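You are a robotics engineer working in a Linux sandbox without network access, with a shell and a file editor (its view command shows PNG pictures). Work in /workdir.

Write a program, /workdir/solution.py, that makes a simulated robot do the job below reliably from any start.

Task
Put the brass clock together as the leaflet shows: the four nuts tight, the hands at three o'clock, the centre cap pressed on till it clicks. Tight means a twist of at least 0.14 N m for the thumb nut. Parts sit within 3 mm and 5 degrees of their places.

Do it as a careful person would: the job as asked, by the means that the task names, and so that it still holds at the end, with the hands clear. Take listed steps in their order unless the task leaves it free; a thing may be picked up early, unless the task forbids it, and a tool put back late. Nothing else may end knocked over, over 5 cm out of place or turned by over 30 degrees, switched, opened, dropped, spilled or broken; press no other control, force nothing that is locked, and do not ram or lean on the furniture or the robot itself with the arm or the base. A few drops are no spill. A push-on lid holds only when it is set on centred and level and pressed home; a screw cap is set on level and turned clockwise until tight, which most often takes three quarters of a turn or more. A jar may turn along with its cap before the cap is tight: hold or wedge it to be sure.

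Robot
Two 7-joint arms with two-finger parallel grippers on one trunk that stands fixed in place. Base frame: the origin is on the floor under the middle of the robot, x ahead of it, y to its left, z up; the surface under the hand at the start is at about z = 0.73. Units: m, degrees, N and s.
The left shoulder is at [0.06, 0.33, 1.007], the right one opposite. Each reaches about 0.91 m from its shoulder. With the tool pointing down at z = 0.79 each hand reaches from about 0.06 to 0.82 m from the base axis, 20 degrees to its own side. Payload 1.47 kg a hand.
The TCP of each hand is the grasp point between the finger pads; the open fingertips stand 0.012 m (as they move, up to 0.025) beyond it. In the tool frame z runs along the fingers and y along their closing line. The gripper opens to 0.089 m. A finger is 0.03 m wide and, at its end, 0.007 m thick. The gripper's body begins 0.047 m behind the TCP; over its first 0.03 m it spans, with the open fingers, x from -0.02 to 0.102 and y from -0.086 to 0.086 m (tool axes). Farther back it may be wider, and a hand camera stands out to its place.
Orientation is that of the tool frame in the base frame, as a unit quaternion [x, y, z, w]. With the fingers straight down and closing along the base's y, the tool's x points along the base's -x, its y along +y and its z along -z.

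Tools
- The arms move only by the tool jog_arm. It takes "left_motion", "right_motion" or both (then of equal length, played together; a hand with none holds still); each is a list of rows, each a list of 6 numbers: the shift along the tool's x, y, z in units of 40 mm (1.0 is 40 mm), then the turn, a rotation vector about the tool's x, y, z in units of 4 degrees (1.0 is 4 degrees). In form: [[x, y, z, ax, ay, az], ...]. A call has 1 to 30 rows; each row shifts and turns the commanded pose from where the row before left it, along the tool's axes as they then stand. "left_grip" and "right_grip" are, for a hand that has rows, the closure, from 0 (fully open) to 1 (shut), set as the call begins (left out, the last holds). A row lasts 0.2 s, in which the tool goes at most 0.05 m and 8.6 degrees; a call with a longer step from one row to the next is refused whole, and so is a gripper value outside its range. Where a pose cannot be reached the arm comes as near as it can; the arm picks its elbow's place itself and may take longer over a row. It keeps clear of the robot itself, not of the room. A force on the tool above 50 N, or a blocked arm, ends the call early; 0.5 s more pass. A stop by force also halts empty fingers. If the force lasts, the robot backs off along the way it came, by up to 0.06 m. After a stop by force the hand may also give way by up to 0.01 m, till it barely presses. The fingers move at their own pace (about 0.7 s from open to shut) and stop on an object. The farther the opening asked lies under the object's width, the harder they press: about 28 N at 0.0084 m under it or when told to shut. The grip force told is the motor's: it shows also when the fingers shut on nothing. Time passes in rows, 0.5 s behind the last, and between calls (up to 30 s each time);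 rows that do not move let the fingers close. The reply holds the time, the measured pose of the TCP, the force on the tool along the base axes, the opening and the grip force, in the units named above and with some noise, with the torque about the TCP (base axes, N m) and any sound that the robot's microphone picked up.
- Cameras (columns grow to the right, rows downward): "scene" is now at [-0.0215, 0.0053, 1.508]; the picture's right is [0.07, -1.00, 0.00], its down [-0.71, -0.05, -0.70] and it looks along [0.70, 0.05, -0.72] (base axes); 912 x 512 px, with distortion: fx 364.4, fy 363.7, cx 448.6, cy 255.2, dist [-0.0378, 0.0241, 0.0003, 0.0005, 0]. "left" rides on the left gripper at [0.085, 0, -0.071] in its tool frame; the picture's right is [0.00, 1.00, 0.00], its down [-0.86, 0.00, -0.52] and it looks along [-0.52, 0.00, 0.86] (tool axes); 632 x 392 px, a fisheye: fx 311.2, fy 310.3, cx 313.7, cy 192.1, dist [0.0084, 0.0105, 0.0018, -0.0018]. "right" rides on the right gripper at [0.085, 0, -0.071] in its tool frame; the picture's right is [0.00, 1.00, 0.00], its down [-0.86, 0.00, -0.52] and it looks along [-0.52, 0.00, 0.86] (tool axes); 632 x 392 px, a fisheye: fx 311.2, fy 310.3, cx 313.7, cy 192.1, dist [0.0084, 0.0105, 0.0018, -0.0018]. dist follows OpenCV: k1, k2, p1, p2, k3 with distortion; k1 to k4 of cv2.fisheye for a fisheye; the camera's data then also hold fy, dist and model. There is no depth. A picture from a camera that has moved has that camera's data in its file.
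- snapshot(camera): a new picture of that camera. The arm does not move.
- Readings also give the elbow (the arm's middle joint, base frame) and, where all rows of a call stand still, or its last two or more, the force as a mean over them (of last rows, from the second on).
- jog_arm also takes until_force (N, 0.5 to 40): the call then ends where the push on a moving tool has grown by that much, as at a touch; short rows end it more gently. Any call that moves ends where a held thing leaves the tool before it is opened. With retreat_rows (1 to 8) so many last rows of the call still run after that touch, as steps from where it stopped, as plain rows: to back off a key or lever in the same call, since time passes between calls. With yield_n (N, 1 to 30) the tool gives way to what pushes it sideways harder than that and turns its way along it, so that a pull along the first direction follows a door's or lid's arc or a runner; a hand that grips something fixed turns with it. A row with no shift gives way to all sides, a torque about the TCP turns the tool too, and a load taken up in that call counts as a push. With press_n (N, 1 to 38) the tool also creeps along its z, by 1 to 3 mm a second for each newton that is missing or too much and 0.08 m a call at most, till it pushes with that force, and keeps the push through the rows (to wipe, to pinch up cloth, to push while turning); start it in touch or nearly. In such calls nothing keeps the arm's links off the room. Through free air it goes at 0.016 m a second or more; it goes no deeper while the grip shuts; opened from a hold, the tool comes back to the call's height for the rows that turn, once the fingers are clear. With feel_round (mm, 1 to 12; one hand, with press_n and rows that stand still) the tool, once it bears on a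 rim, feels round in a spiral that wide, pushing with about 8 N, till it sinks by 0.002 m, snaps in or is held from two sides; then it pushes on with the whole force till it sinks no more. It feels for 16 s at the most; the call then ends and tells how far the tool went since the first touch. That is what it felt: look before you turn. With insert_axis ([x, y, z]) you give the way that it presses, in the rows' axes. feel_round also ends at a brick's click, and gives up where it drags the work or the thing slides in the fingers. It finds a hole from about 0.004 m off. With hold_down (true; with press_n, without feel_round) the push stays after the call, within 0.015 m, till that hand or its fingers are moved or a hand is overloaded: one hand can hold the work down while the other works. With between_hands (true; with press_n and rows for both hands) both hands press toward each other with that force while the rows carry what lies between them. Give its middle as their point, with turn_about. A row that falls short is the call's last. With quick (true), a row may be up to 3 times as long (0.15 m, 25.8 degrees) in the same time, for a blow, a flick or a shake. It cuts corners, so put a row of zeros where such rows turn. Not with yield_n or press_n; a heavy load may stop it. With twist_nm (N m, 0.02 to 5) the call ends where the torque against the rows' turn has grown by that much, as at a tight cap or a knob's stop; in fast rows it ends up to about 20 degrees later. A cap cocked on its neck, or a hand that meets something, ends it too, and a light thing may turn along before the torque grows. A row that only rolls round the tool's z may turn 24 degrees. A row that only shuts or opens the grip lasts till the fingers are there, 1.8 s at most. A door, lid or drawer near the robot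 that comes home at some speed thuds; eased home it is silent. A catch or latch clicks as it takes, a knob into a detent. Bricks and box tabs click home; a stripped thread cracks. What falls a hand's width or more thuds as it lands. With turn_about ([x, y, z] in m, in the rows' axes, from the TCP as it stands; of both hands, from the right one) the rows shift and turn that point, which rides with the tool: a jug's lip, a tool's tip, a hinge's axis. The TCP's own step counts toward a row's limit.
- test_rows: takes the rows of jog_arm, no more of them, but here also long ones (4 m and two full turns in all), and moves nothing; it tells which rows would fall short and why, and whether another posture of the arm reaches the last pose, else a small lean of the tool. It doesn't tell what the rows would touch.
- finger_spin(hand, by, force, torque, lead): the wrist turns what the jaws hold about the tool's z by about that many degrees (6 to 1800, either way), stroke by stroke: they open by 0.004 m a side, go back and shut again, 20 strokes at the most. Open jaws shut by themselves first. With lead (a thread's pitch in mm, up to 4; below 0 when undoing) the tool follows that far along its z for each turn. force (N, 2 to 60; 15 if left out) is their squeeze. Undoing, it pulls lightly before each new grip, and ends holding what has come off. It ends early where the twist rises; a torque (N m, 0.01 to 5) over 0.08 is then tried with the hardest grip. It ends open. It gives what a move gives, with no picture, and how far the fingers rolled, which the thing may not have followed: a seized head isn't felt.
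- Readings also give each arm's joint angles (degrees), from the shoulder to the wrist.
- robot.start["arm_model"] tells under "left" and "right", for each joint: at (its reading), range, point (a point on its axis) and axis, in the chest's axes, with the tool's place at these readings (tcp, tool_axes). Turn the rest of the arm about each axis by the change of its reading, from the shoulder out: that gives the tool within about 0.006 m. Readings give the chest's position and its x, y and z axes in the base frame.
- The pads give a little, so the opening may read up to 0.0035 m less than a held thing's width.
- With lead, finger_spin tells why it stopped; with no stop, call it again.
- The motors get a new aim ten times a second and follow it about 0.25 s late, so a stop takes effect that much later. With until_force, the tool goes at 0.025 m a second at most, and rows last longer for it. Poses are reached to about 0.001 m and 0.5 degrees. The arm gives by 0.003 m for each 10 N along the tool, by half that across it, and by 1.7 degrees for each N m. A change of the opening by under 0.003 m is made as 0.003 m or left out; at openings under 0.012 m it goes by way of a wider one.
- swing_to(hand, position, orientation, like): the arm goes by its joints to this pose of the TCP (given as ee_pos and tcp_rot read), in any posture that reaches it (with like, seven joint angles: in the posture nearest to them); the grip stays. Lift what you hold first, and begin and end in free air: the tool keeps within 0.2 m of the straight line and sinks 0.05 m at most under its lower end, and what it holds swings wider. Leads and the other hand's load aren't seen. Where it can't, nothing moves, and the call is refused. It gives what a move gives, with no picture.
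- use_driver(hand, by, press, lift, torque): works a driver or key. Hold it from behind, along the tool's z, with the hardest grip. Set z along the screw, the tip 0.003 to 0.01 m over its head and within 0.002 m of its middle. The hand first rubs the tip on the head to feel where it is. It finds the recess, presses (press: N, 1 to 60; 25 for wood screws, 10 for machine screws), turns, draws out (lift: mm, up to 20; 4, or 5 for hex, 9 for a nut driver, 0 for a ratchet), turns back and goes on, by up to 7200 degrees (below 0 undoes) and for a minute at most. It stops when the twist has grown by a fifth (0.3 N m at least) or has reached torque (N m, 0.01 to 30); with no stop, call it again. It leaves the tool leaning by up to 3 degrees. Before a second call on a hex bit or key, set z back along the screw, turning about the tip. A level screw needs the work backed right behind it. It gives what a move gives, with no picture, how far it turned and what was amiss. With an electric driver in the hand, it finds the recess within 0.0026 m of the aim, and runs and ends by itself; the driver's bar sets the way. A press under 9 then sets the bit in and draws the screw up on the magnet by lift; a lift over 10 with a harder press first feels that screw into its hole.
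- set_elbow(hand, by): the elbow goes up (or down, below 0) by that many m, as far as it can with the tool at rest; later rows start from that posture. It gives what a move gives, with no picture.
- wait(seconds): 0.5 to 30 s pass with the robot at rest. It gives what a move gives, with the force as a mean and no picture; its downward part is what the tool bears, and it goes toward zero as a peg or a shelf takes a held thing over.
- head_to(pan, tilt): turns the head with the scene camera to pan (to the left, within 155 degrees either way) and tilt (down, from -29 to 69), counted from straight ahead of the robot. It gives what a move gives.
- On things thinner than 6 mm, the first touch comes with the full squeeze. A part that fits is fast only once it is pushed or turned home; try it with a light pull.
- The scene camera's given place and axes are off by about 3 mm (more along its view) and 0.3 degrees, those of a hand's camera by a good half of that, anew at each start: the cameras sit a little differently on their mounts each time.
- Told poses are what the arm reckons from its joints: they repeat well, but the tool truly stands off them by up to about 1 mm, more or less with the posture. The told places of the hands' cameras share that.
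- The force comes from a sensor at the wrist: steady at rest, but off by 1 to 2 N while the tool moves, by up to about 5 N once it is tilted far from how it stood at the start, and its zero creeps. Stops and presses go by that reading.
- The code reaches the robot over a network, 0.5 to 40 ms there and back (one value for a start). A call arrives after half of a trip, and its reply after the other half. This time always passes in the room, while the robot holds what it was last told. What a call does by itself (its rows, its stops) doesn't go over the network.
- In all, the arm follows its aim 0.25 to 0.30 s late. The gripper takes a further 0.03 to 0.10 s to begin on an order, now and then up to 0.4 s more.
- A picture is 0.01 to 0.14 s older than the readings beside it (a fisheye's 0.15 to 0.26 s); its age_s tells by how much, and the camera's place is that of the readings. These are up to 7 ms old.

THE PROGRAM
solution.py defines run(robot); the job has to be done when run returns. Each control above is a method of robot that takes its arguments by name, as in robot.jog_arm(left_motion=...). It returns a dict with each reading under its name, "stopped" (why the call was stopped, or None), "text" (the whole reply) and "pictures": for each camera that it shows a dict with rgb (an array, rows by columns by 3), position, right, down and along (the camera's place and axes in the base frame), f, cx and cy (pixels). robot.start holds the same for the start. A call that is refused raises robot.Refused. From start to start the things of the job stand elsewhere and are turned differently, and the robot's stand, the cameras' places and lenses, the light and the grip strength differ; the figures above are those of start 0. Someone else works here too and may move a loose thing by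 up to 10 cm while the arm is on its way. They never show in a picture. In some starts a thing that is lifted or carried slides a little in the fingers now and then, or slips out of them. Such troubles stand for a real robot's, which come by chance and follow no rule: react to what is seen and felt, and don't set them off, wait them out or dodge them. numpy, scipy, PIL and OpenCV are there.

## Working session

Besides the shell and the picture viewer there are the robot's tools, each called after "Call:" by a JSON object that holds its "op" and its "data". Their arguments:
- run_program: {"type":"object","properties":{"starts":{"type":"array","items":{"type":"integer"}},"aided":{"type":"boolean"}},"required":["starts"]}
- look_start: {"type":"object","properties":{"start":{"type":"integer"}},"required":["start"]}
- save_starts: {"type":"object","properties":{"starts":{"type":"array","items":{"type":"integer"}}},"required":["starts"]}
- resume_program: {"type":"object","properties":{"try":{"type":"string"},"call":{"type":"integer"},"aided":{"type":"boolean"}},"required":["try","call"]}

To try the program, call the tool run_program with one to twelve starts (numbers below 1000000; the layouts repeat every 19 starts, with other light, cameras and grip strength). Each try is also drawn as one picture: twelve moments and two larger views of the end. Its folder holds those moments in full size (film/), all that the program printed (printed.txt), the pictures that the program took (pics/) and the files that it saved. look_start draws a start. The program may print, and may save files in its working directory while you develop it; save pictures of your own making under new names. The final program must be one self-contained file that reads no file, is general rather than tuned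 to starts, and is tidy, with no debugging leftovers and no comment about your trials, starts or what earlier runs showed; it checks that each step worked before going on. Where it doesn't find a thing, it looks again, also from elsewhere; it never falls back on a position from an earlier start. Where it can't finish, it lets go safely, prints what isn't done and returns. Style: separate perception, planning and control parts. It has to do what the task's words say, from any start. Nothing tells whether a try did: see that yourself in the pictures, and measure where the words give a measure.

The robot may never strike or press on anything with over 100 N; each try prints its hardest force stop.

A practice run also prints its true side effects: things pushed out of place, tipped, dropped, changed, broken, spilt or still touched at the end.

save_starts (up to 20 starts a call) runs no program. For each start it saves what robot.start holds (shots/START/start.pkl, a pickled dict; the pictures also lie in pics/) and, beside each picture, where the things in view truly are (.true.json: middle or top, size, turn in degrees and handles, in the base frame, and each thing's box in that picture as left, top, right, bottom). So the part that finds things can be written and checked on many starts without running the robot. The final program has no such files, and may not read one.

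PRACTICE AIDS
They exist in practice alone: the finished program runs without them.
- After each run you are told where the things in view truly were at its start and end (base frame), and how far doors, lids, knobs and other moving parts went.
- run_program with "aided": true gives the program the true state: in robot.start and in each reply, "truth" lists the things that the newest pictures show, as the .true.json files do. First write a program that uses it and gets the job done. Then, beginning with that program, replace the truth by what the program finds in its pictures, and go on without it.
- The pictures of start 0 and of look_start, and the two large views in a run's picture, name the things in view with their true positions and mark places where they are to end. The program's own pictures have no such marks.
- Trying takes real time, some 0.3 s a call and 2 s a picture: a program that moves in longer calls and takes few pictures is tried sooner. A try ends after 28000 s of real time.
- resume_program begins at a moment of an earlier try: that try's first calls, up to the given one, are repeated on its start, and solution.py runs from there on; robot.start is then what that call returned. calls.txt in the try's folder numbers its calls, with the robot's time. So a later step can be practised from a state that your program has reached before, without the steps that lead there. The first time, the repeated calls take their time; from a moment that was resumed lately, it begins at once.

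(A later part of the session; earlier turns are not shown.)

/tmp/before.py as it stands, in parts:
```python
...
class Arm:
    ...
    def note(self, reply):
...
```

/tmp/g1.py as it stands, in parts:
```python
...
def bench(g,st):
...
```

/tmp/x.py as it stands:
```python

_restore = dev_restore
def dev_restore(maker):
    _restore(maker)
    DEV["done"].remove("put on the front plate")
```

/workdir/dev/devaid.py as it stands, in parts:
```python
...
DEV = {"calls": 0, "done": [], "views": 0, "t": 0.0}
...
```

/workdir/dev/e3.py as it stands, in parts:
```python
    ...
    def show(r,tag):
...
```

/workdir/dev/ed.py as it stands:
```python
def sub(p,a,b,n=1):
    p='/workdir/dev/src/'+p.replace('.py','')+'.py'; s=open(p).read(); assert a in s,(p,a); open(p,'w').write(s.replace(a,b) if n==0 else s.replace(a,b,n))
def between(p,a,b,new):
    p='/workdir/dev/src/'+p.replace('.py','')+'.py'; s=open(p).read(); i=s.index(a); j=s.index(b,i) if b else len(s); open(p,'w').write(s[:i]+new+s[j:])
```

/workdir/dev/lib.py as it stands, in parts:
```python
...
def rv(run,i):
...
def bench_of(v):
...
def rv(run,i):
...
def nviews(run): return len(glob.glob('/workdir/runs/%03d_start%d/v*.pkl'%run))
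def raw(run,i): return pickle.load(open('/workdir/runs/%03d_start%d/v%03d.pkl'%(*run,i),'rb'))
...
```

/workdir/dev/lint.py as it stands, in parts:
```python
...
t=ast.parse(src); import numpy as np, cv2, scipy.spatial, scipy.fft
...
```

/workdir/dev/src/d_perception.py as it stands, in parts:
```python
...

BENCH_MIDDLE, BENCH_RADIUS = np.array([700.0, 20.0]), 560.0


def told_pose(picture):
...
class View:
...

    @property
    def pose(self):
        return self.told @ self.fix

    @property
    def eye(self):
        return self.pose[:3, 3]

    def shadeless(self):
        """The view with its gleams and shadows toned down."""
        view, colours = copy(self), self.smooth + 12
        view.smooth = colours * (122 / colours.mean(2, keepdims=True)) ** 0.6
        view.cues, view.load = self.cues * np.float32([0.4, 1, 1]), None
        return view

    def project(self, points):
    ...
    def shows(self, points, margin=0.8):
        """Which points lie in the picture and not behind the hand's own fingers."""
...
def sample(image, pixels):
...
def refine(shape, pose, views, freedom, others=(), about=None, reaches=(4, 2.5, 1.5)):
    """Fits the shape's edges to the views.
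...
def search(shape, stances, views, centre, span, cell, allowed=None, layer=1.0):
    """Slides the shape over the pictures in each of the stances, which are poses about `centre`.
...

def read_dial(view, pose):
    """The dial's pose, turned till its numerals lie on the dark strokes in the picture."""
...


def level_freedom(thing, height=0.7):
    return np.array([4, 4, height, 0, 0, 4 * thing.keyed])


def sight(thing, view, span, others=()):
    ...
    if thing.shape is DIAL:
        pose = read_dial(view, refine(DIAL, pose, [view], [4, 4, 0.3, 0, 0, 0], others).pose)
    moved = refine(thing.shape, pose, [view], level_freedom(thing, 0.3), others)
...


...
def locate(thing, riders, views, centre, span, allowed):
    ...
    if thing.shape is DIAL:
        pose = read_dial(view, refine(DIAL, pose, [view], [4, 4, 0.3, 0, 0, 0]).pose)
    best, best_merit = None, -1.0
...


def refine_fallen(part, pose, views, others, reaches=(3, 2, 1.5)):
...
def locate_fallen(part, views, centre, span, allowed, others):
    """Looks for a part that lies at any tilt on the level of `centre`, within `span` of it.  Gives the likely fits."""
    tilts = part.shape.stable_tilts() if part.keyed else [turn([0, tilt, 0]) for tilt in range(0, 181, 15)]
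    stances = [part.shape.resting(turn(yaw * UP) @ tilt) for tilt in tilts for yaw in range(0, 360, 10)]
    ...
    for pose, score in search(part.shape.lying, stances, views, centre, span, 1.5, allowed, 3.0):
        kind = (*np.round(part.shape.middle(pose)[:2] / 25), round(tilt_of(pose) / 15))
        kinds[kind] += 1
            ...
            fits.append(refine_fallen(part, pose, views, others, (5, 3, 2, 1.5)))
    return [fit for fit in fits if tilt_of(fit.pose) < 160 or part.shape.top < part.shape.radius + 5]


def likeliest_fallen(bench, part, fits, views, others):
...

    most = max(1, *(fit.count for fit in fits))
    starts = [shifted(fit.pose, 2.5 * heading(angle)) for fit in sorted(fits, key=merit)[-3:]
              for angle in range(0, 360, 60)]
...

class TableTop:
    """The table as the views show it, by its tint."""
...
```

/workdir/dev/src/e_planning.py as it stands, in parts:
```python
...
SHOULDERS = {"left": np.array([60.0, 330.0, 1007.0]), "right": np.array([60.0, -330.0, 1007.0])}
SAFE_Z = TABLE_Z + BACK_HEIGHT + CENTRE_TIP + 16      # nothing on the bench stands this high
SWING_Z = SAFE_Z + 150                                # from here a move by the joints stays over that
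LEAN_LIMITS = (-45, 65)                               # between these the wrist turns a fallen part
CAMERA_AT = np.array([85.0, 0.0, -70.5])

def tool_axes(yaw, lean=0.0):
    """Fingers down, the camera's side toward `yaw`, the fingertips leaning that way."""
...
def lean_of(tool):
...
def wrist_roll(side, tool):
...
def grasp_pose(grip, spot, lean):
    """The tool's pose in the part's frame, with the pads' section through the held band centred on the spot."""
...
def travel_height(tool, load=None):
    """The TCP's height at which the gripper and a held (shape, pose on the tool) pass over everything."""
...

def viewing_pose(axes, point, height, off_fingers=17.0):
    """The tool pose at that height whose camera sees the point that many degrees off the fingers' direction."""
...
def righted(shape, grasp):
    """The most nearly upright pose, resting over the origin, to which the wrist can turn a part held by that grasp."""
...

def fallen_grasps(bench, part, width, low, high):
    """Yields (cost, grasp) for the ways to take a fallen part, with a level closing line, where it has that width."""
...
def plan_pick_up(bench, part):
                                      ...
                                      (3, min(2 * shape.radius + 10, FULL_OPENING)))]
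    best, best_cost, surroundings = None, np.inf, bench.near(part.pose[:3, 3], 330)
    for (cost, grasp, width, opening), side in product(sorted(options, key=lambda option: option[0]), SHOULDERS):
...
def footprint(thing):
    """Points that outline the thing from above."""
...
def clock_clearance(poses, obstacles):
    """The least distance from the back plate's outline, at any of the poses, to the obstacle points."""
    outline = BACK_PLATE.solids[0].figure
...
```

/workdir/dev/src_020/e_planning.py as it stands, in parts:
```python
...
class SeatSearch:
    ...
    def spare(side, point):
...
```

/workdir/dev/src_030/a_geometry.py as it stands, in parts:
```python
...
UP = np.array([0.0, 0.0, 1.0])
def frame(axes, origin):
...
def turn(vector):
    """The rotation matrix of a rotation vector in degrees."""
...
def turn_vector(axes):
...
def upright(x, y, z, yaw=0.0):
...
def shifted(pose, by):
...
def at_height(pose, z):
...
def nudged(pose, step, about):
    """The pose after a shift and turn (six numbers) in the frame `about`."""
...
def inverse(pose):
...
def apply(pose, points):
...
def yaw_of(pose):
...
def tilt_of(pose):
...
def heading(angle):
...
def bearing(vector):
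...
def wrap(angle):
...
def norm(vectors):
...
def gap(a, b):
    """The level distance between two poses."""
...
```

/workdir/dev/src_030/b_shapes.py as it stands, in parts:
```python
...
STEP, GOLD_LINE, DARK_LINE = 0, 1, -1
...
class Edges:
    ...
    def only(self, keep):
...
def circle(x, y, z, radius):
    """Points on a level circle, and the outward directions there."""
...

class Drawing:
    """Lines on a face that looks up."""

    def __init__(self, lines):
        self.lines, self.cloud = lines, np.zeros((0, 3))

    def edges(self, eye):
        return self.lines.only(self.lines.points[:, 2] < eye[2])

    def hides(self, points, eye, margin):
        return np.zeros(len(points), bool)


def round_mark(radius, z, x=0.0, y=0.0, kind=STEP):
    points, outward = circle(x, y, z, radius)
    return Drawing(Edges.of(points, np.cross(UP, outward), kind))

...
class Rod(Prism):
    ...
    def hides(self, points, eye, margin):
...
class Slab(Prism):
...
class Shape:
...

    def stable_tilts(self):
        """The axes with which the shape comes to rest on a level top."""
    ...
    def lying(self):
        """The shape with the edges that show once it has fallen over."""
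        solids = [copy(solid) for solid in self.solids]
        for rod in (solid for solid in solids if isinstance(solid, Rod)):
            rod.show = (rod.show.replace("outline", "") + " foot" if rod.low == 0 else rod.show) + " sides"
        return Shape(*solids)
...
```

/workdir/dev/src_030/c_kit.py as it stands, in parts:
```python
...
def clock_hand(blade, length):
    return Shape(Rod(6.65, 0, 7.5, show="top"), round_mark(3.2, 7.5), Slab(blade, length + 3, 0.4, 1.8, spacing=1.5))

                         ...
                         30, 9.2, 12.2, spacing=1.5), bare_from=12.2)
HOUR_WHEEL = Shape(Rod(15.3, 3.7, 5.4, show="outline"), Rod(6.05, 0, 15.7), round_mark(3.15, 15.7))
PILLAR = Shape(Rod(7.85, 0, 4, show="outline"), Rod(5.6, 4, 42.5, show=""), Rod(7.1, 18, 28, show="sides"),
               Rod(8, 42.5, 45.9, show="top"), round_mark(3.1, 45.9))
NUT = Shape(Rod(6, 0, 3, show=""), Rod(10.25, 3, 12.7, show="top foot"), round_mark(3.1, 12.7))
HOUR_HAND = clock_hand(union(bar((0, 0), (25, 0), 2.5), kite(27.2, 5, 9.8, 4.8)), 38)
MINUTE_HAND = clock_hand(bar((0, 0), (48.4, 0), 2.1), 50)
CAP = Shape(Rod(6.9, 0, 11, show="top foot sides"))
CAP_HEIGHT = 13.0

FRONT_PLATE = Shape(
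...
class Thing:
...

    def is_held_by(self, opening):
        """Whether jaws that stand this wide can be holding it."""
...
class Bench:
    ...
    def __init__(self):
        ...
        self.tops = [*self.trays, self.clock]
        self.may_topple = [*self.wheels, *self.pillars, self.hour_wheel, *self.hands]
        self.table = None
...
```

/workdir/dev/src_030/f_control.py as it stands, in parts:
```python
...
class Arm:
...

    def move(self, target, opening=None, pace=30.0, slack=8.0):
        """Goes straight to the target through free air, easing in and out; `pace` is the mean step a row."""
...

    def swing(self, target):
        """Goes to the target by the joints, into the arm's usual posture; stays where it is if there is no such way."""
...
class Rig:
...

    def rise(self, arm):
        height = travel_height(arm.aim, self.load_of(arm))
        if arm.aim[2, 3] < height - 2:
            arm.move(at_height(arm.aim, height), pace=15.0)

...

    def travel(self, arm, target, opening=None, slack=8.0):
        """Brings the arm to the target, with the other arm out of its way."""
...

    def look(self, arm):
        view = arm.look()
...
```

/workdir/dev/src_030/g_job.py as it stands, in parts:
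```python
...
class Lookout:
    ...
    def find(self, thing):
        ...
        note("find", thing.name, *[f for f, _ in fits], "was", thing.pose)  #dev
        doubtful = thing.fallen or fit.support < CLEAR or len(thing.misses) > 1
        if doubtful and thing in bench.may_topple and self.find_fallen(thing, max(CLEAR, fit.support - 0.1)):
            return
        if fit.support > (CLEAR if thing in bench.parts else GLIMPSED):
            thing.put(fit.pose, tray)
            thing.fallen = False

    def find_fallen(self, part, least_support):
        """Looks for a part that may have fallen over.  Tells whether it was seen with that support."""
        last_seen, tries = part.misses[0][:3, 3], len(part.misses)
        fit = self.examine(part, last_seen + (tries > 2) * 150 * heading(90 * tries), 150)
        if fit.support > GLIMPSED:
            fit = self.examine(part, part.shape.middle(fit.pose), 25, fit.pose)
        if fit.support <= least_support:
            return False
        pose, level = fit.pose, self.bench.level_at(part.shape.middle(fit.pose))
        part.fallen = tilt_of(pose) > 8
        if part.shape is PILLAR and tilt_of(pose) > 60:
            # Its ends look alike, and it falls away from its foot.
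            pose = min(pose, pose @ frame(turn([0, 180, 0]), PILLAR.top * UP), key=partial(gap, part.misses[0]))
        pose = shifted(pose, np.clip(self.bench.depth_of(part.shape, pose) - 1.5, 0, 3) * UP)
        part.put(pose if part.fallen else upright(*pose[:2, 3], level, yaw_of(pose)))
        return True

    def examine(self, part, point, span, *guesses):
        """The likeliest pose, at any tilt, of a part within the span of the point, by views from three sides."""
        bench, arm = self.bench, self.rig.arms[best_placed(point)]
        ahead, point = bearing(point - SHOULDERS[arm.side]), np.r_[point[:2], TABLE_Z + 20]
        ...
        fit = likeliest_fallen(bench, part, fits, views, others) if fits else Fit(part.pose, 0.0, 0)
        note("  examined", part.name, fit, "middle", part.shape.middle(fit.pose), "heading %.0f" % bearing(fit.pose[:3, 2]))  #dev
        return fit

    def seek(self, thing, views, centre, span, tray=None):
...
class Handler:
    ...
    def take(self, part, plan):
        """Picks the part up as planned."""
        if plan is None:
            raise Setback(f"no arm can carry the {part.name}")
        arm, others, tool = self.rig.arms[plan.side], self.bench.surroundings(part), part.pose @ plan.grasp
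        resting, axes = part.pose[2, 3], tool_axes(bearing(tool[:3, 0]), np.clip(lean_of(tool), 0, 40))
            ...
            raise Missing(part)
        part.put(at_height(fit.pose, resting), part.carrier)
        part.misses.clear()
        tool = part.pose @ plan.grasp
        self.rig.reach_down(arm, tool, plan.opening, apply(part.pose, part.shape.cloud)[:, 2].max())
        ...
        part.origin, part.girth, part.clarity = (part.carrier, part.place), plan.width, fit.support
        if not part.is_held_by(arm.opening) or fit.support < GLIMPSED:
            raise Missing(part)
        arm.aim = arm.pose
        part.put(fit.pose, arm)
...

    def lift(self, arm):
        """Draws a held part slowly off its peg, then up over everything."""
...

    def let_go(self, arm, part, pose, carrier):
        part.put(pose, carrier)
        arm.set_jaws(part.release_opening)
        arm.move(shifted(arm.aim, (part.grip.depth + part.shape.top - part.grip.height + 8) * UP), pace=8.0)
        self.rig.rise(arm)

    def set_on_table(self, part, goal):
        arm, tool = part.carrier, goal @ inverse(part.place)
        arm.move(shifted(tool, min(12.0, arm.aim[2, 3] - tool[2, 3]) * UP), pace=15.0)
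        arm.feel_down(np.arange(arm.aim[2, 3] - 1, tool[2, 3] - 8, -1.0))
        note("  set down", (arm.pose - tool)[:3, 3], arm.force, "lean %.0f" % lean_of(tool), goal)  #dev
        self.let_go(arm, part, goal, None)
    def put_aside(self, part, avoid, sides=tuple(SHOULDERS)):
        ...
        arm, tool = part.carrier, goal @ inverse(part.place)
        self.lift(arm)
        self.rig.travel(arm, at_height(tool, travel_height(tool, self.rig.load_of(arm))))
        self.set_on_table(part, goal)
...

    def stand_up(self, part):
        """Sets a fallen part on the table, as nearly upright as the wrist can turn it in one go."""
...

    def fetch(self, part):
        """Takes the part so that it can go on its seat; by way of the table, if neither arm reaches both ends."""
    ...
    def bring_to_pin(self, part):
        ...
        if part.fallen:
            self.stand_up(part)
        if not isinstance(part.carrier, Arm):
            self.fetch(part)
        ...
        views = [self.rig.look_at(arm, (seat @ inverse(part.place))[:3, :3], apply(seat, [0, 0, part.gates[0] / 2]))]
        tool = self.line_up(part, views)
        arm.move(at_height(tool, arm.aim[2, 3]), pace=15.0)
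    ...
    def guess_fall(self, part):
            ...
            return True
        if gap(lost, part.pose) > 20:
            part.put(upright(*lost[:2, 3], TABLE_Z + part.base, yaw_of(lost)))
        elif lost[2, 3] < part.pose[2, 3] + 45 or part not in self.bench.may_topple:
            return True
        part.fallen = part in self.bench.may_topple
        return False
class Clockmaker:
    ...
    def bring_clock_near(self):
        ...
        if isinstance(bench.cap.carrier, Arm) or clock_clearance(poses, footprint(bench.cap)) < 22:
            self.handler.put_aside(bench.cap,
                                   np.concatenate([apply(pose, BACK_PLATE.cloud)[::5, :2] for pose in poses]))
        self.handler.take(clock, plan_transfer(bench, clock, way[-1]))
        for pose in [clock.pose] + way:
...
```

View /tmp/a.png

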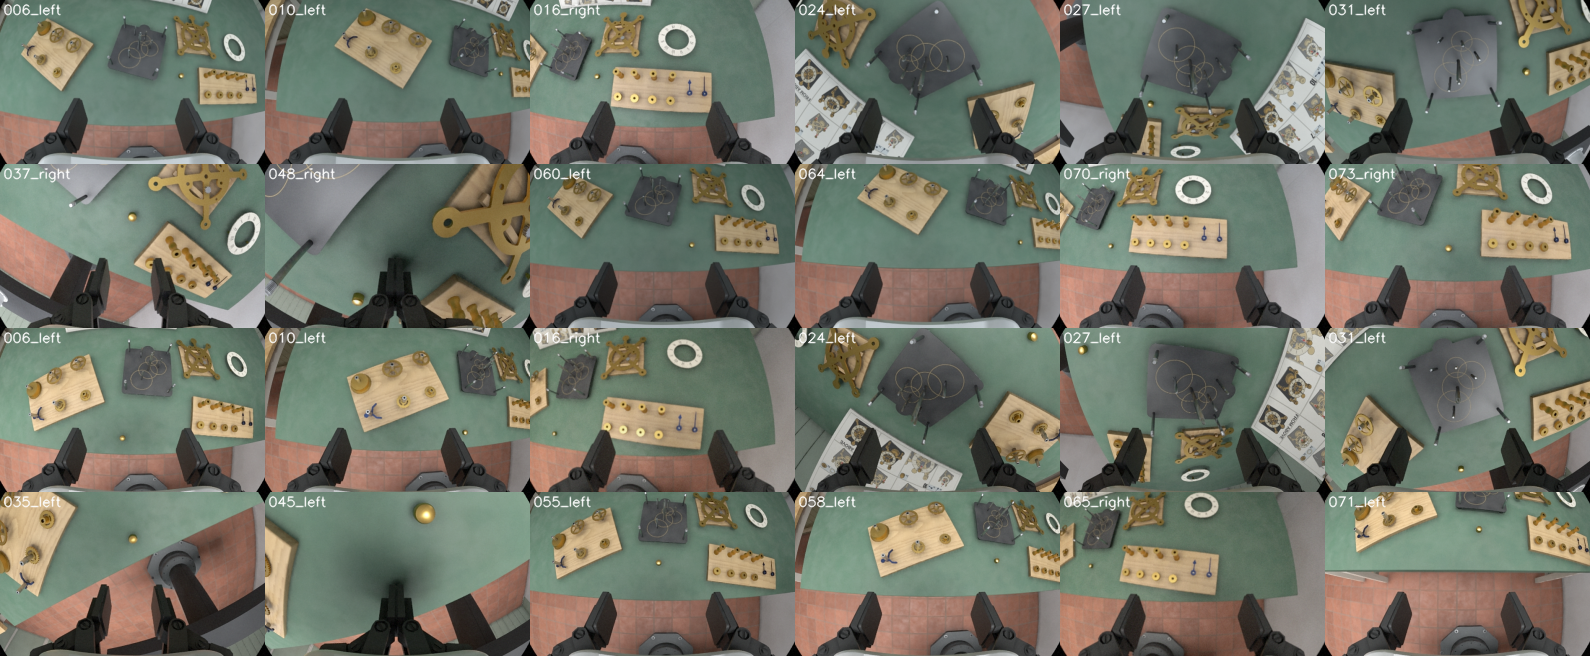

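```bash
cd /workdir && grep -h SWUNG runs/028_*/notes.txt | wc -l; grep -h -B2 SWUNG runs/028_*/notes.txt | grep -c "in hand"; cat > /tmp/t1.py <<'EOF'
exec(open('/workdir/dev/lib.py').read())
from collections import defaultdict
out=defaultdict(list)
for s in (100,102,103,106):
    run=(28,s); prev=None
    for i in range(nviews(run)):
        d=raw(run,i); held=[n for n,(c,p) in d['things'].items() if c==d['side']]
        if held and prev==held and held[0]!='back plate':
            vs=[rv(run,i-1),rv(run,i)]; res=[]
            for use in (vs,vs[1:],[vs[1],vs[1]]):
                b=bench_of(vs[1]); part=b.named[held[0]]
                for v in vs: v.load=(part.shape,part.place)
                L=Lookout.__new__(Lookout); L.bench=b
                L.find_clock(use); res.append(b.seat_of(part)[:2,3])
            out[re.sub(r' \d','',held[0])].append([norm(res[1]-res[0]),norm(res[2]-res[0])])
        prev=held
for k,v in out.items(): v=np.array(v); print(k,len(v),v.mean(0),v.max(0))
EOF
python /tmp/t1.py
```

```text
22
0
anchor 4 [0.03 0.02] [0.05 0.07]
escape wheel 4 [0.01 0.02] [0.02 0.03]
barrel 4 [0.01 0.01] [0.02 0.02]
large wheel 4 [0.02 0.02] [0.03 0.04]
medium wheel 4 [0.05 0.05] [0.12 0.1 ]
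pillar 21 [0.08 0.06] [0.16 0.19]
front plate 4 [0.14 0.1 ] [0.19 0.17]
nut 16 [0.08 0.11] [0.19 0.28]
dial 4 [0.09 0.12] [0.23 0.29]
hour wheel 4 [0.06 0.06] [0.1  0.09]
hour hand 8 [0.05 0.06] [0.07 0.14]
minute hand 5 [0.04 0.05] [0.09 0.09]
cap 4 [0.06 0.09] [0.08 0.13]
```

```bash
cd /workdir && python - <<'EOF'
exec(open('/workdir/dev/ed.py').read())
# ---- low carry
sub('e_planning','''SAFE_Z = TABLE_Z + BACK_HEIGHT + CENTRE_TIP + 16      # nothing on the bench stands this high
SWING_Z = SAFE_Z + 150                                # from here a move by the joints stays over that
LEAN_LIMITS = (-45, 65)                               # between these the wrist turns a fallen part
''','''HEADROOM, SIDE_ROOM = 16.0, 10.0                          # kept free under and beside what is carried
SAFE_Z = TABLE_Z + BACK_HEIGHT + CENTRE_TIP + HEADROOM    # nothing on the bench stands this high
SWING_Z = SAFE_Z + 150                                    # from here a move by the joints stays over that
LEAN_LIMITS = (-45, 65)                                   # between these the wrist turns a fallen part
''')
sub('e_planning','''def viewing_pose(''','''def rise_over(pose, boxes, points):
    """How far boxes in the frame of the pose must rise to pass over the points with room to spare."""
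    up = np.where(np.abs(pose[2, :3]) < 1e-6, 1e-6, pose[2, :3])
    local = apply(inverse(pose), points)[:, None]
    first, second = (local - boxes[:, 0] + SIDE_ROOM) / up, (local - boxes[:, 1] - SIDE_ROOM) / up
    enter, leave = np.minimum(first, second).max(-1), np.maximum(first, second).min(-1)
    return leave[enter < leave].max(initial=-np.inf) + HEADROOM - SIDE_ROOM


def carrying_way(bench, part, tools, opening, arrival):
    """The tool poses, raised as far as the gripper and the held part need to pass over things, and to the arrival."""
    def least_height(tool):
        over_all = travel_height(tool, (part.shape, part.place))
        near = points[norm(points[:, :2] - tool[:2, 3]) < 150 + 330 * norm(tool[:2, 2])]
        rise = max(rise_over(tool, gripper_boxes(opening), near), rise_over(tool @ part.place, own_box, near))
        return np.clip(tool[2, 3] + rise, over_all - SAFE_Z + TABLE_Z + HEADROOM, over_all)

    points = np.concatenate([apply(thing.pose, thing.shape.cloud) for thing in bench.things if thing is not part])
    own_box = np.array([[part.shape.cloud.min(0), part.shape.cloud.max(0)]])
    heights = np.maximum.accumulate([tools[0][2, 3], *map(least_height, tools), arrival])[2:]
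    ramp = 20.0 * np.arange(len(heights))
    heights = np.maximum.accumulate((heights - ramp)[::-1])[::-1] + ramp
    return list(map(at_height, tools, heights))


def viewing_pose(''')
between('f_control','    def move(self, target','    def swing(self','''    def way_to(self, target, pace):
        """Poses on the straight way to the target, easing in and out; `pace` is the mean step between them."""
        start, shoulder = self.aim, SHOULDERS[self.side]
        sweep = (wrist_roll(self.side, target) - self.wrist_roll
                 + wrap(bearing(target[:3, 3] - shoulder) - bearing(start[:3, 3] - shoulder)))
        tilt = turn_vector(turn(-sweep * UP) @ target[:3, :3] @ start[:3, :3].T)
        count = int(max(norm((target - start)[:3, 3]) / pace, (abs(sweep) + norm(tilt)) / 5.3)) + 2
        shares = np.arange(1, count + 1) / count
        return [frame(turn(share * sweep * UP) @ turn(share * tilt) @ start[:3, :3],
                      start[:3, 3] + share * (target - start)[:3, 3]) for share in shares ** 2 * (3 - 2 * shares)]

    def go_along(self, poses, opening=None, slack=8.0):
        """Follows poses that lie in free air."""
        for first in range(0, len(poses), 30):
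            if self.follow(poses[first:first + 30], opening):
                raise Setback(f"the {self.side} arm was stopped: {self.reply['stopped']}")
            if norm((self.pose - poses[:first + 30][-1])[:3, 3]) > slack:
                raise FellShort(f"the {self.side} arm fell short of its target")

    def move(self, target, opening=None, pace=30.0, slack=8.0):
        self.go_along(self.way_to(target, pace), opening, slack)

''')
between('f_control','    def travel(self, arm','    def look(self, arm)','''    def make_way_for(self, arm):
        for other in self.arms.values():
            if other is not arm:
                self.withdraw(other)

    def travel(self, arm, target, opening=None, slack=8.0):
        """Brings the arm to the target, with the other arm out of its way."""
        self.make_way_for(arm)
        self.pass_over(arm, target, opening, slack)

    def carry(self, arm, target):
        """Draws the held part off its place and brings the tool to or over the target, no higher than need be."""
        self.make_way_for(arm)
        level = [arm.aim, *arm.way_to(at_height(target, arm.aim[2, 3]), 20.0)]
        way = carrying_way(self.bench, self.held_by(arm), level, arm.opening, target[2, 3])
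        note("  carry", np.array([pose[2, 3] for pose in way]).round() - arm.aim[2, 3].round())  #dev
        with suppress(FellShort):
            arm.move(way[0], pace=6.0)
            arm.go_along(way[1:])
            if not arm.cramped:
                return
        self.pass_over(arm, at_height(target, travel_height(target, self.load_of(arm))))

''')
between('g_job','    def lift(self, arm)','    def let_go','')
sub('g_job','''        arm, tool = part.carrier, goal @ inverse(part.place)
        self.lift(arm)
        self.rig.travel(arm, at_height(tool, travel_height(tool, self.rig.load_of(arm))))
''','''        self.rig.carry(part.carrier, goal @ inverse(part.place))
''')
between('g_job','        self.lift(arm)\n        views = [','        tool = self.line_up(part, views)','''        self.rig.carry(arm, shifted(seat, (part.gates[0] + HEADROOM) * UP) @ inverse(part.place))
        views = [self.rig.look(arm)]
''')
sub('g_job','''            self.lift(arm)
        return sought''','''            self.rig.rise(arm, pace=6.0)
        return sought''')
sub('f_control','''    def rise(self, arm):''','''    def rise(self, arm, pace=15.0):''')
sub('f_control','''arm.move(at_height(arm.aim, height), pace=15.0)''','''arm.move(at_height(arm.aim, height), pace=pace)''')
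EOF
grep -n "lift" dev/src/*.py | cut -c1-140; grep -h -A1 "take back plate" runs/028_*/notes.txt | grep -o "gripped w [0-9.]*" | tr '\n' ' '; echo;  for p in "nut" "cap" "hour hand" "dial"; do grep -h -A1 "take $p" runs/028_*/notes.txt | grep -o "gripped w [0-9.]*" | cut -d' ' -f3 | sort -n | sed -n '1p;$p' | tr '\n' ' '; echo $p; done
python - <<'EOF'
import cv2,numpy as np
ims=[]
for f,(x,y) in (('038_right',(316,122)),('059_right',(286,124)),('119_right',(312,122)),('128_right',(316,255))):
    im=cv2.imread('/workdir/runs/030_start205/pics/%s.png'%f)[y-30:y+30,x-30:x+30]; ims.append(cv2.resize((255*(im/255.)**0.7).astype(np.uint8),None,fx=5,fy=5,interpolation=cv2.INTER_CUBIC))
im=cv2.imread('/workdir/runs/030_start207/pics/045_left.png')[14:74,350:410]; ims.append(cv2.resize(im,None,fx=5,fy=5,interpolation=cv2.INTER_CUBIC))
cv2.imwrite('/tmp/a.png',np.hstack(ims))
EOF
```

```text
dev/src/g_job.py:402:        """After a setback: lifts both hands clear.  Gives a part that has slipped out and must be sought, if any."""
gripped w 6.0 gripped w 5.9 gripped w 6.0 gripped w 5.9 gripped w 6.1 gripped w 6.0 gripped w 6.1 gripped w 6.0 gripped w 5.9 gripped w 6.0 gripped w 6.0 gripped w 6.0 
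21.1 22.1 nut
0.0 15.0 cap
13.9 14.1 hour hand
17.2 22.0 dial
```

View /tmp/a.png

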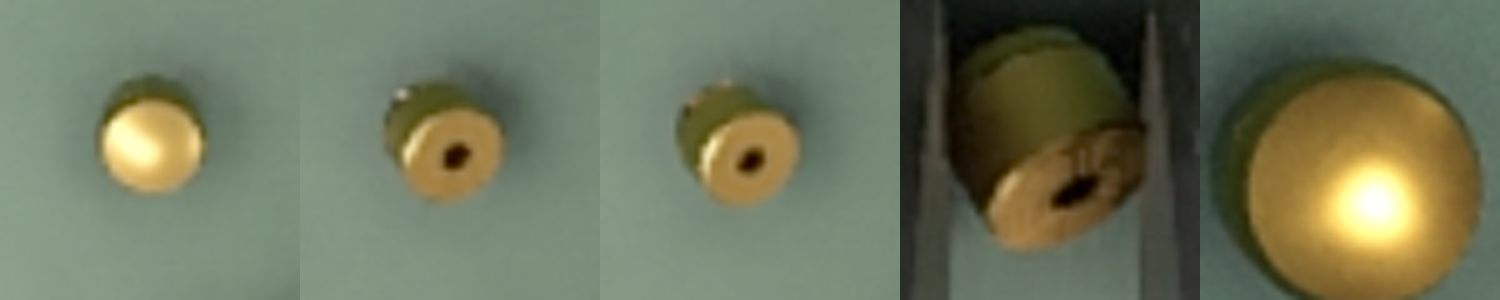

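```bash
cd /workdir && python - <<'EOF'
exec(open('/workdir/dev/ed.py').read())
# ---- shapes
between('b_shapes','class Drawing:','    def hides(self, points, eye, margin):\n        return np.zeros','''class Drawing:
    """Lines on a face that looks up, or down where `facing` is -1."""

    def __init__(self, lines, facing=1):
        self.lines, self.facing, self.cloud = lines, facing, np.zeros((0, 3))

    def edges(self, eye):
        return self.lines.only(self.facing * (eye[2] - self.lines.points[:, 2]) > 0)

''')
sub('b_shapes','''def round_mark(radius, z, x=0.0, y=0.0, kind=STEP):''','''def round_mark(radius, z, x=0.0, y=0.0, kind=STEP, facing=1):''')
sub('b_shapes','''np.cross(UP, outward), kind))''','''np.cross(UP, outward), kind), facing)''')
sub('b_shapes','''        solids = [copy(solid) for solid in self.solids]
''','''        solids = [copy(solid) for solid in self.solids
                  if not (isinstance(solid, Drawing) and DARK_LINE in solid.lines.kind)]
''')
sub('b_shapes','''    def stable_tilts(self):''','''    def turned_over(self, pose):
        """The pose after half a turn about x that leaves the shape's widest solid where it was."""
        widest = max(self.solids, key=lambda solid: norm(solid.cloud[:, :2]).max(initial=0))
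        return pose @ frame(turn([180, 0, 0]), (widest.low + widest.high) * UP)

    def stable_tilts(self):''')
# ---- kit
sub('c_kit','''    return Shape(Rod(6.65, 0, 7.5, show="top"), round_mark(3.2, 7.5), Slab(blade, length + 3, 0.4, 1.8, spacing=1.5))''',
'''    return Shape(Rod(6.65, 0, 7.5, show="top"), round_mark(3.2, 7.5), round_mark(3.2, 0, facing=-1),
                 Slab(blade, length + 3, 0.4, 1.8, spacing=1.5))''')
sub('c_kit','''Rod(6.05, 0, 15.7), round_mark(3.15, 15.7))''','''Rod(6.05, 0, 15.7), round_mark(3.15, 15.7),
                   round_mark(3.15, 0, facing=-1))''')
sub('c_kit','''round_mark(3.1, 12.7))''','''round_mark(3.1, 12.7),
            round_mark(3.1, 0, facing=-1))''')
sub('c_kit','''CAP = Shape(Rod(6.9, 0, 11, show="top foot sides"))
CAP_HEIGHT = 13.0
''','''CAP = Shape(Rod(6.9, 0, 11, show="top foot sides"), Rod(2.5, 11, 13, show=""))
''')
sub('g_job','CAP_HEIGHT','CAP.top')
between('c_kit','    @property\n    def release_opening','    def is_held_by','''    @property
    def flat(self):
        """Whether it is so low that it may come down upside down, and hardly look it."""
        return self.shape.top < 20

    @property
    def release_opening(self):
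        """How wide the jaws open to leave it; a tall part that has fallen may have been taken under its wheel."""
        if self.fallen:
            return (self.girth if self.flat else 2 * self.shape.radius) + JAW_ROOM
        return self.grip.width + JAW_ROOM

''')
sub('c_kit','''[*self.wheels, *self.pillars, self.hour_wheel, *self.hands]''','''[part for part in self.parts if part is not self.front]''')
sub('b_shapes','''            rod.show = (rod.show.replace("outline", "") + " foot" if rod.low == 0 else rod.show) + " sides"''',
'''            rod.show = (rod.show.replace("outline", "") + " foot" if rod.low == 0 else rod.show) + " sides"''')
# ---- perception
between('d_perception','def read_dial(','def level_freedom','''def best_turn(view, cue, pose, marks):
    """The turn of the pose about its axis that lays the marks where the cue is highest, and how it stands out."""
    poses = [pose @ upright(0, 0, 0, yaw) for yaw in np.arange(0, 360, 0.75)]
    points = np.array([apply(turned, marks) for turned in poses])
    seen = view.shows(points)
    scores = (sample(cue, view.project(points)) * seen).sum(1) / (seen.sum(1) + 1)
    return poses[scores.argmax()], float(scores.max() - np.median(scores))


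def read_dial(view, pose):
    """The dial's pose, turned till its numerals lie on the dark strokes in the picture, and how clear they are."""
    darkness = np.clip(cv2.morphologyEx(view.cues[..., 0], cv2.MORPH_BLACKHAT, np.ones((5, 5))), 0, 0.5)
    strokes = DIAL.edges(1e4 * UP)
    return best_turn(view, darkness, pose, strokes.points[strokes.kind == DARK_LINE])


''')
sub('d_perception','pose = read_dial(view, refine(DIAL, pose, [view], [4, 4, 0.3, 0, 0, 0], others).pose)','pose, _ = read_dial(view, refine(DIAL, pose, [view], [4, 4, 0.3, 0, 0, 0], others).pose)')
sub('d_perception','pose = read_dial(view, refine(DIAL, pose, [view], [4, 4, 0.3, 0, 0, 0]).pose)','pose, _ = read_dial(view, refine(DIAL, pose, [view], [4, 4, 0.3, 0, 0, 0]).pose)')
between('d_perception','''    tilts = part.shape.stable_tilts()''','''        kind = (*np.round''','''    by_outline, cell = part.keyed and part.shape is not DIAL, 3.0 if part.shape is DIAL else 1.5
    tilts = part.shape.stable_tilts() if by_outline else [turn([0, tilt, 0]) for tilt in range(0, 181, 15)]
    stances = [part.shape.resting(turn(yaw * UP) @ tilt) for tilt in tilts
               for yaw in range(0, 360, 10 if by_outline or not part.flat else 20)]
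    kinds, fits = Counter(), []
    for pose, score in search(part.shape.lying, stances, views, centre, span, cell, allowed, 2 * cell):
''')
sub('d_perception','''if tilt_of(fit.pose) < 160 or part.shape.top < part.shape.radius + 5]''','''if tilt_of(fit.pose) < 160 or part.flat]''')
between('d_perception','''    starts = [shifted(fit.pose, 2.5''','class TableTop','''    leaders = [fit.pose for fit in sorted(fits, key=merit)[-3:]]
    starts = [shifted(pose, 2.5 * heading(angle)) for pose in leaders for angle in range(0, 360, 60)]
    starts += [part.shape.turned_over(pose) for pose in leaders if part.flat]
    return max(fits + [refine_fallen(part, start, views, others) for start in starts], key=merit)


def hole_contrast(pose, views):
    """How much darker the cap's underside would be in its middle than round it; None where no view shows that side."""
    points = apply(pose, np.r_[circle(0, 0, 0, 0.9)[0], circle(0, 0, 0, 4.2)[0]])
    contrasts, weights = [], []
    for view in views:
        facing = (pose[:3, 3] - view.eye) @ pose[:3, 2] / norm(pose[:3, 3] - view.eye)
        if facing > 0.2 and view.shows(points).all():
            light = sample(view.cues[..., 0], view.project(points)[None])[0]
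            contrasts.append(np.percentile(light[14:], 25) - light[:14].min())
            weights.append(facing ** 2)
    return np.average(contrasts, weights=weights) if weights else None


def right_way_round(part, pose, views, others):
    """Tells the ends of a fallen part apart where their outlines are alike, and gives its pose by that."""
    poses = [pose, part.shape.turned_over(pose)]
    if part.shape is PILLAR and tilt_of(pose) > 60:
        # It falls away from its foot.
        return min(pose, pose @ frame(turn([0, 180, 0]), PILLAR.top * UP), key=partial(gap, part.misses[0]))
    if part.shape is CAP:
        note("  holes", *[hole_contrast(pose, views) for pose in poses])  #dev
        return max(poses, key=lambda pose: hole_contrast(pose, views) or HOLE_CONTRAST)
    if part.shape is DIAL:
        view = max(views, key=lambda view: view.shows(apply(pose, DIAL.cloud)).mean())
        face_down, face_up = sorted(poses, key=lambda pose: (view.eye - pose[:3, 3]) @ pose[:3, 2])
        face_up, clearness = read_dial(view, face_up)
        note("  numerals", clearness)  #dev
        if clearness > NUMERAL_CONTRAST:
            return face_up
        feet = [(*foot, z) for foot in DIAL_FEET for z in (0, 3, 6, 9, 12)]
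        return refine_fallen(part, best_turn(view, view.cues[..., 2], face_down, feet)[0], views, others).pose
    return pose


''')
sub('d_perception','''BENCH_MIDDLE, BENCH_RADIUS = np.array([700.0, 20.0]), 560.0
''','''BENCH_MIDDLE, BENCH_RADIUS = np.array([700.0, 20.0]), 560.0
HOLE_CONTRAST, NUMERAL_CONTRAST = 0.1, 0.015          # the least by which these marks stand out where they are
''')
# ---- planning
between('e_planning','def fallen_grasps(','    best, best_cost, surroundings = None','''def fallen_grasps(bench, part, width, low, high, x=0.0, y=0.0):
    """Yields (cost, grasp) for the ways to take a fallen part across a round piece of it that has that width."""
    shape, tip, axis, aside = part.shape, fingertip(width), part.pose[:3, 2], part.pose[:3, :2] @ [x, y]
    band = apply(part.pose, [x, y, 0] + np.arange(low + 0.5, high)[:, None] * UP)
    wider = apply(part.pose, shape.cloud[norm(shape.cloud[:, :2] - [x, y]) > width / 2 + 1.6])
    yaws = bearing(axis) + np.arange(0, 360, 20 if abs(axis[2]) > 0.93 else 180)
    for yaw, lean in product(yaws, range(LEAN_LIMITS[0], LEAN_LIMITS[1] + 1, 10)):
        axes = tool_axes(yaw, lean)
        axes = turn(np.degrees(np.cross(axis, axes[:, 1]) * (axis @ axes[:, 1]))) @ axes
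        below = overhang(frame(axes, 0))
        for point, across, depth in product(band[1::4], (-11, 0, 11), (3.5, 7, 12)):
            tool = frame(axes, point - axes @ [across, 0, tip - depth])
            grasp, held = inverse(part.pose) @ tool, apply(inverse(tool), band)
            overlap = np.sum((np.abs(held[:, 0]) < PAD_WIDTH / 2 - 2) & (held[:, 2] < tip - 2))
            if overlap < min(3, len(band)) or tool[2, 3] - below < bench.level_at(point) + 1.2:
                continue
            end, room = righted(shape, grasp), clearance(tool, width, wider)
            over_table = (end @ grasp)[2, 3] - overhang(end @ grasp)
            if room > 1.2 and over_table > -3:
                strain = (abs(lean - 10) + abs(lean_of(end @ grasp) - 10)) / 15
                hold = (norm(point - aside - shape.middle(part.pose)) / 10 + (norm(aside) + aside @ axes[:, 2]) / 3
                        + max(0, 12 - overlap))
                yield tilt_of(end) / 2 + strain + hold + 2 * max(0, 3.5 - room) + 3 * max(0, 2 - over_table), grasp


def pick_up_ways(bench, part):
    """(cost, grasp, width) for the ways to take a fallen part: by its tube, across its rim, or the dial by a foot."""
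    shape, grip = part.shape, part.grip
    if shape is DIAL and tilt_of(part.pose) < 45:
        grasps = [(lean, grasp_pose(grip, spot, lean)) for lean in grip.leans for spot in grip.spots]
        return [(lean / 2 + tilt_of(part.pose @ grasp @ inverse(frame(tool_axes(0), 0))) / 5, grasp, grip.width)
                for lean, grasp in grasps]
    rods = [(2 * rod.radius, rod.low, rod.high, *rod.centre[:2]) for rod in shape.solids if isinstance(rod, Rod)]
    if shape not in (DIAL, NUT, CAP):
        rims = [rod for rod in rods if rod[0] > 2 * max(shape.radius - 1, grip.width)]
        rods = [(grip.width, 0, shape.top), *rims]
    elif shape is not DIAL:
        rods = [(grip.width, *max(rods)[1:])]
    return [(cost, grasp, rod[0]) for rod in rods for cost, grasp in fallen_grasps(bench, part, *rod)]


def plan_pick_up(bench, part):
    """The cheapest way to take a fallen part so that it can be stood up; or None."""
    shape, widest = part.shape, min(2 * part.shape.radius + 10, FULL_OPENING)
    options = [(cost + extra, grasp, width, opening) for cost, grasp, width in pick_up_ways(bench, part)
               for extra, opening in ((0, width + 10), (6, width + 5), (3, widest))]
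''')
# ---- job
between('g_job','        doubtful = thing.fallen','    def examine(','''        doubtful = thing.fallen or fit.support < CLEAR or len(thing.misses) > 1
        if doubtful and thing in bench.may_topple and self.find_fallen(thing, fit):
            return
        if fit.support > (CLEAR if thing in bench.parts else GLIMPSED):
            thing.put(fit.pose, tray)
            thing.fallen = False

    def find_fallen(self, part, standing):
        """Looks for a part that may have fallen over; `standing` is its best fit if not.  Tells whether it was seen."""
        tries = len(part.misses)
        if standing.support > CLEAR and tries % 2:
            fit, _ = self.examine(part, standing.pose[:3, 3], 150, standing.pose)
        else:
            fit, _ = self.examine(part, part.misses[0][:3, 3] + (tries > 2) * 150 * heading(70 * tries), 150)
        if fit.support < GLIMPSED:
            return False
        fit, views = self.examine(part, part.shape.middle(fit.pose), 25, fit.pose)
        if fit.support < (CLEAR if gap(fit.pose, standing.pose) < 25 else max(CLEAR, standing.support - 0.1)):
            return False
        pose = right_way_round(part, fit.pose, views, self.bench.near(fit.pose[:3, 3], 125, but=[part]))
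        level, part.fallen = self.bench.level_at(part.shape.middle(pose)), tilt_of(pose) > (4 if part.shape is DIAL else 8)
        pose = shifted(pose, np.clip(self.bench.depth_of(part.shape, pose) - 1.5, 0, 3) * UP)
        part.put(pose if part.fallen else upright(*pose[:2, 3], level, yaw_of(pose)))
        note("  found", part.name, part.pose)  #dev
        return True

''')
sub('g_job','''        """The likeliest pose, at any tilt, of a part within the span of the point, by views from three sides."""''',
'''        """The likeliest fit, at any tilt, of a part within the span of the point, and the three views it rests on."""''')
sub('g_job','''bearing(fit.pose[:3, 2]))  #dev
        return fit
''','''bearing(fit.pose[:3, 2]))  #dev
        return fit, views
''')
sub('g_job','''        if plan is None:
            raise Setback(f"no arm can carry the {part.name}")
''','''        if plan is None:
            raise Missing(part) if part.misses else Setback(f"no arm can carry the {part.name}")
''')
sub('g_job','''        part.put(at_height(fit.pose, resting), part.carrier)
        part.misses.clear()
''','''        turned = part.keyed and norm(turn_vector(inverse(part.pose) @ fit.pose)) > 20
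        part.put(at_height(fit.pose, resting), part.carrier)
        part.misses.clear()
        if turned:
            raise Setback(f"the {part.name} has been turned")
''')
sub('g_job','''        if not part.is_held_by(arm.opening) or fit.support < GLIMPSED:
            raise Missing(part)
''','''        if not part.is_held_by(arm.opening) or (fit.support < GLIMPSED and not (part.fallen and part.flat)):
            raise Missing(part)
''')
sub('g_job','''        arm.set_jaws(part.release_opening)
        arm.move(shifted(arm.aim, (part''','''        arm.set_jaws(part.release_opening)
        if part.fallen and part.flat:
            arm.move(arm.aim @ upright(0, 0, -45), pace=5.0)
        arm.move(shifted(arm.aim, (part''')
between('g_job','    def stand_up(self, part)','    def fetch(','''    def stand_up(self, part, avoid):
        """Sets a fallen part on the table, as nearly upright as the wrist can turn it in one go."""
        self.empty_hands(but=part)
        if not isinstance(part.carrier, Arm):
            self.pick_up(part)
        self.put_aside(part, avoid)
        part.fallen = part.flat or tilt_of(part.pose) > 1
        if part.fallen:
            raise Missing(part)

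''')
sub('g_job','self.stand_up(part)\n','self.stand_up(part, footprint(self.bench.clock))\n')
between('g_job','''            self.handler.put_aside(bench.cap,''','        self.handler.take(clock','''            swept = np.concatenate([apply(pose, BACK_PLATE.cloud)[::5, :2] for pose in poses])
            (self.handler.stand_up if bench.cap.fallen else self.handler.put_aside)(bench.cap, swept)
''')
between('g_job','''        elif lost[2, 3] < part.pose[2, 3] + 45''','        part.fallen = part in','''        elif part is self.bench.front or (lost[2, 3] < part.pose[2, 3] + 45 and not part.flat and not part.fallen):
            return True
''')
sub('g_job','''        if gap(lost, part.pose) > 20:''','''        if gap(lost, part.pose) > 8:''')
EOF
cat > dev/x_drop3.py <<'EOF'
# drop test without assembly: each part is lifted, dropped, and must be got back upright
_steps = Clockmaker.steps
def _truth(part): return [(np.round(1000 * np.array(t["centre"])).tolist(), t["yaw"], t["tilt"]) for t in DEV.get("truth") or [] if part.name.rstrip(" 1234") in t["name"]]
def _drop(self, part):
    rng = np.random.default_rng([SEED] + [int(abs(x) * 10) for x in part.pose[:2, 3]])
    if not isinstance(part.carrier, Arm): self.handler.fetch(part)
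    arm = part.carrier; start = arm.aim
    arm.move(shifted(arm.aim, rng.uniform(*HEIGHTS) * UP), pace=15.0)
    toward = (self.bench.clock.pose[:3, 3] + [120, 0, 0] - part.pose[:3, 3]) * [1, 1, 0]
    arm.move(nudged(arm.aim, [*(toward / norm(toward) * rng.uniform(0, 35) + rng.normal(0, 4, 3) * [1, 1, 0]), *rng.normal(0, TILT, 2), 0], part.pose))
    arm.set_jaws(part.grip.width + 10); arm.set_jaws(0); arm.rest(1.0); self.rig.look(arm)
    note("DROP", part.name, (arm.aim - start)[:3, 3], _truth(part))
def _recover(self, part, state):
    if not state:
        _drop(self, part); state.append(1)
        raise Setback("dropped for the test")
    if part.fallen: self.handler.stand_up(part, footprint(self.bench.clock))
    self.handler.fetch(part)
    arm = part.carrier; carrier, place = part.origin
    home = place if carrier is None else carrier.pose @ place
    note("RECOVERED", part.name, part.pose, _truth(part))
    self.handler.let_go(arm, part, part.pose, carrier)
def _test_steps(self):
    named = {t.name: t for t in self.bench.things}
    return _steps(self)[:5] + [("drop %d %s" % (i, n), partial(_recover, self, named[n], [])) for i, n in enumerate(NAMES)]
Clockmaker.steps = _test_steps
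_attempt = Clockmaker.attempt
TRIES = 8
def _going_on(self, step):
    if not _attempt(self, step):
        note("GAVE UP")
        _attempt(self, self.clear_away)
    return True
Clockmaker.attempt = _going_on
EOF
(echo "SEED, HEIGHTS, TILT = 1, (50, 100), 5.0; NAMES = ['cap', 'dial', 'hour hand', 'nut 4', 'minute hand', 'nut 1', 'hour wheel']"; cat dev/x_drop3.py) > /tmp/x.py; python dev/build.py extra=/tmp/x.py && python dev/lint.py | head -3
python - <<'EOF'
exec(open('/workdir/dev/lib.py').read())
import time
run=(28,100); v=rv(run,12); b=bench_of(v); b.table=TableTop([rv(run,i) for i in range(3)])
for name,tilt in (('cap',155),('cap',90),('nut 4',180),('nut 4',90),('dial',180),('dial',165),('dial',12),('hour hand',180),('minute hand',175),('hour wheel',180)):
    p=b.named[name]; old=(p.carrier,p.place); t=time.time()
    p.put(upright(720,-330,730,30)@p.shape.resting(turn([0,tilt,0]))) if name=='dial' else p.put(upright(600,-450,730,30)@p.shape.resting(turn([0,tilt,0])))
    p.fallen=True; plan=plan_pick_up(b,p)
    if plan is None: print(name,tilt,None)
    else:
        tool=p.pose@plan.grasp; e=righted(p.shape,plan.grasp)
        print(name,tilt,plan.side,'w',plan.width,plan.opening,'lean %.0f yaw %.0f'%(lean_of(tool),bearing(tool[:3,0])),'skew %.1f'%np.degrees(plan.grasp[2,1]),'end tilt %.0f lean %.0f'%(tilt_of(e),lean_of(e@plan.grasp)),'%.1fs'%(time.time()-t))
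    p.carrier,p.place=old; p.fallen=False
EOF
```

```text
unknown attrs ['b64decode', 'close', 'decompress', 'default_rng', 'finger_spin', 'format_exc', 'jog_arm', 'snapshot', 'swing_to', 'uniform', 'wait', 'write']
unused ['DevStop', '_', '__getattr__', '_time', 'home', 'run']
lines 2444 long 17
cap 155 right w 14 24 lean -15 yaw 30 skew -0.0 end tilt 75 lean 65 0.1s
cap 90 right w 14 24 lean 5 yaw 30 skew -0.0 end tilt 30 lean 65 0.1s
nut 4 180 right w 22 32 lean -5 yaw -10 skew 0.0 end tilt 110 lean 65 0.6s
nut 4 90 right w 22 32 lean -5 yaw 30 skew -0.0 end tilt 20 lean 65 0.1s
dial 180 right w 5.0 15.0 lean 65 yaw 50 skew 0.0 end tilt 70 lean -45 4.7s
dial 165 right w 5.0 88.9 lean -35 yaw 62 skew 0.2 end tilt 68 lean 65 7.7s
dial 12 right w 21.4 31.4 lean -3 yaw -45 skew 0.0 end tilt 0 lean 0 0.2s
hour hand 180 right w 14 24 lean -15 yaw 30 skew 0.0 end tilt 100 lean 65 0.4s
minute hand 175 right w 14 24 lean -35 yaw 30 skew -0.0 end tilt 75 lean 65 0.4s
hour wheel 180 right w 30.6 40.6 lean -5 yaw -10 skew 0.0 end tilt 110 lean 65 1.2s
```

```bash
cd /workdir && python - <<'EOF'
exec(open('/workdir/dev/ed.py').read())
between('e_planning','    shape, widest = part.shape','    best, best_cost, surroundings = None','''    shape, wide = part.shape, [] if part.flat else [(3, min(2 * part.shape.radius + 10, FULL_OPENING))]
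    options = [(cost + extra, grasp, width, opening) for cost, grasp, width in pick_up_ways(bench, part)
               for extra, opening in ((0, width + 10), (6, width + 5), *wide)]
''')
EOF
python dev/build.py extra=/tmp/x.py
```

```text
(no output)
```

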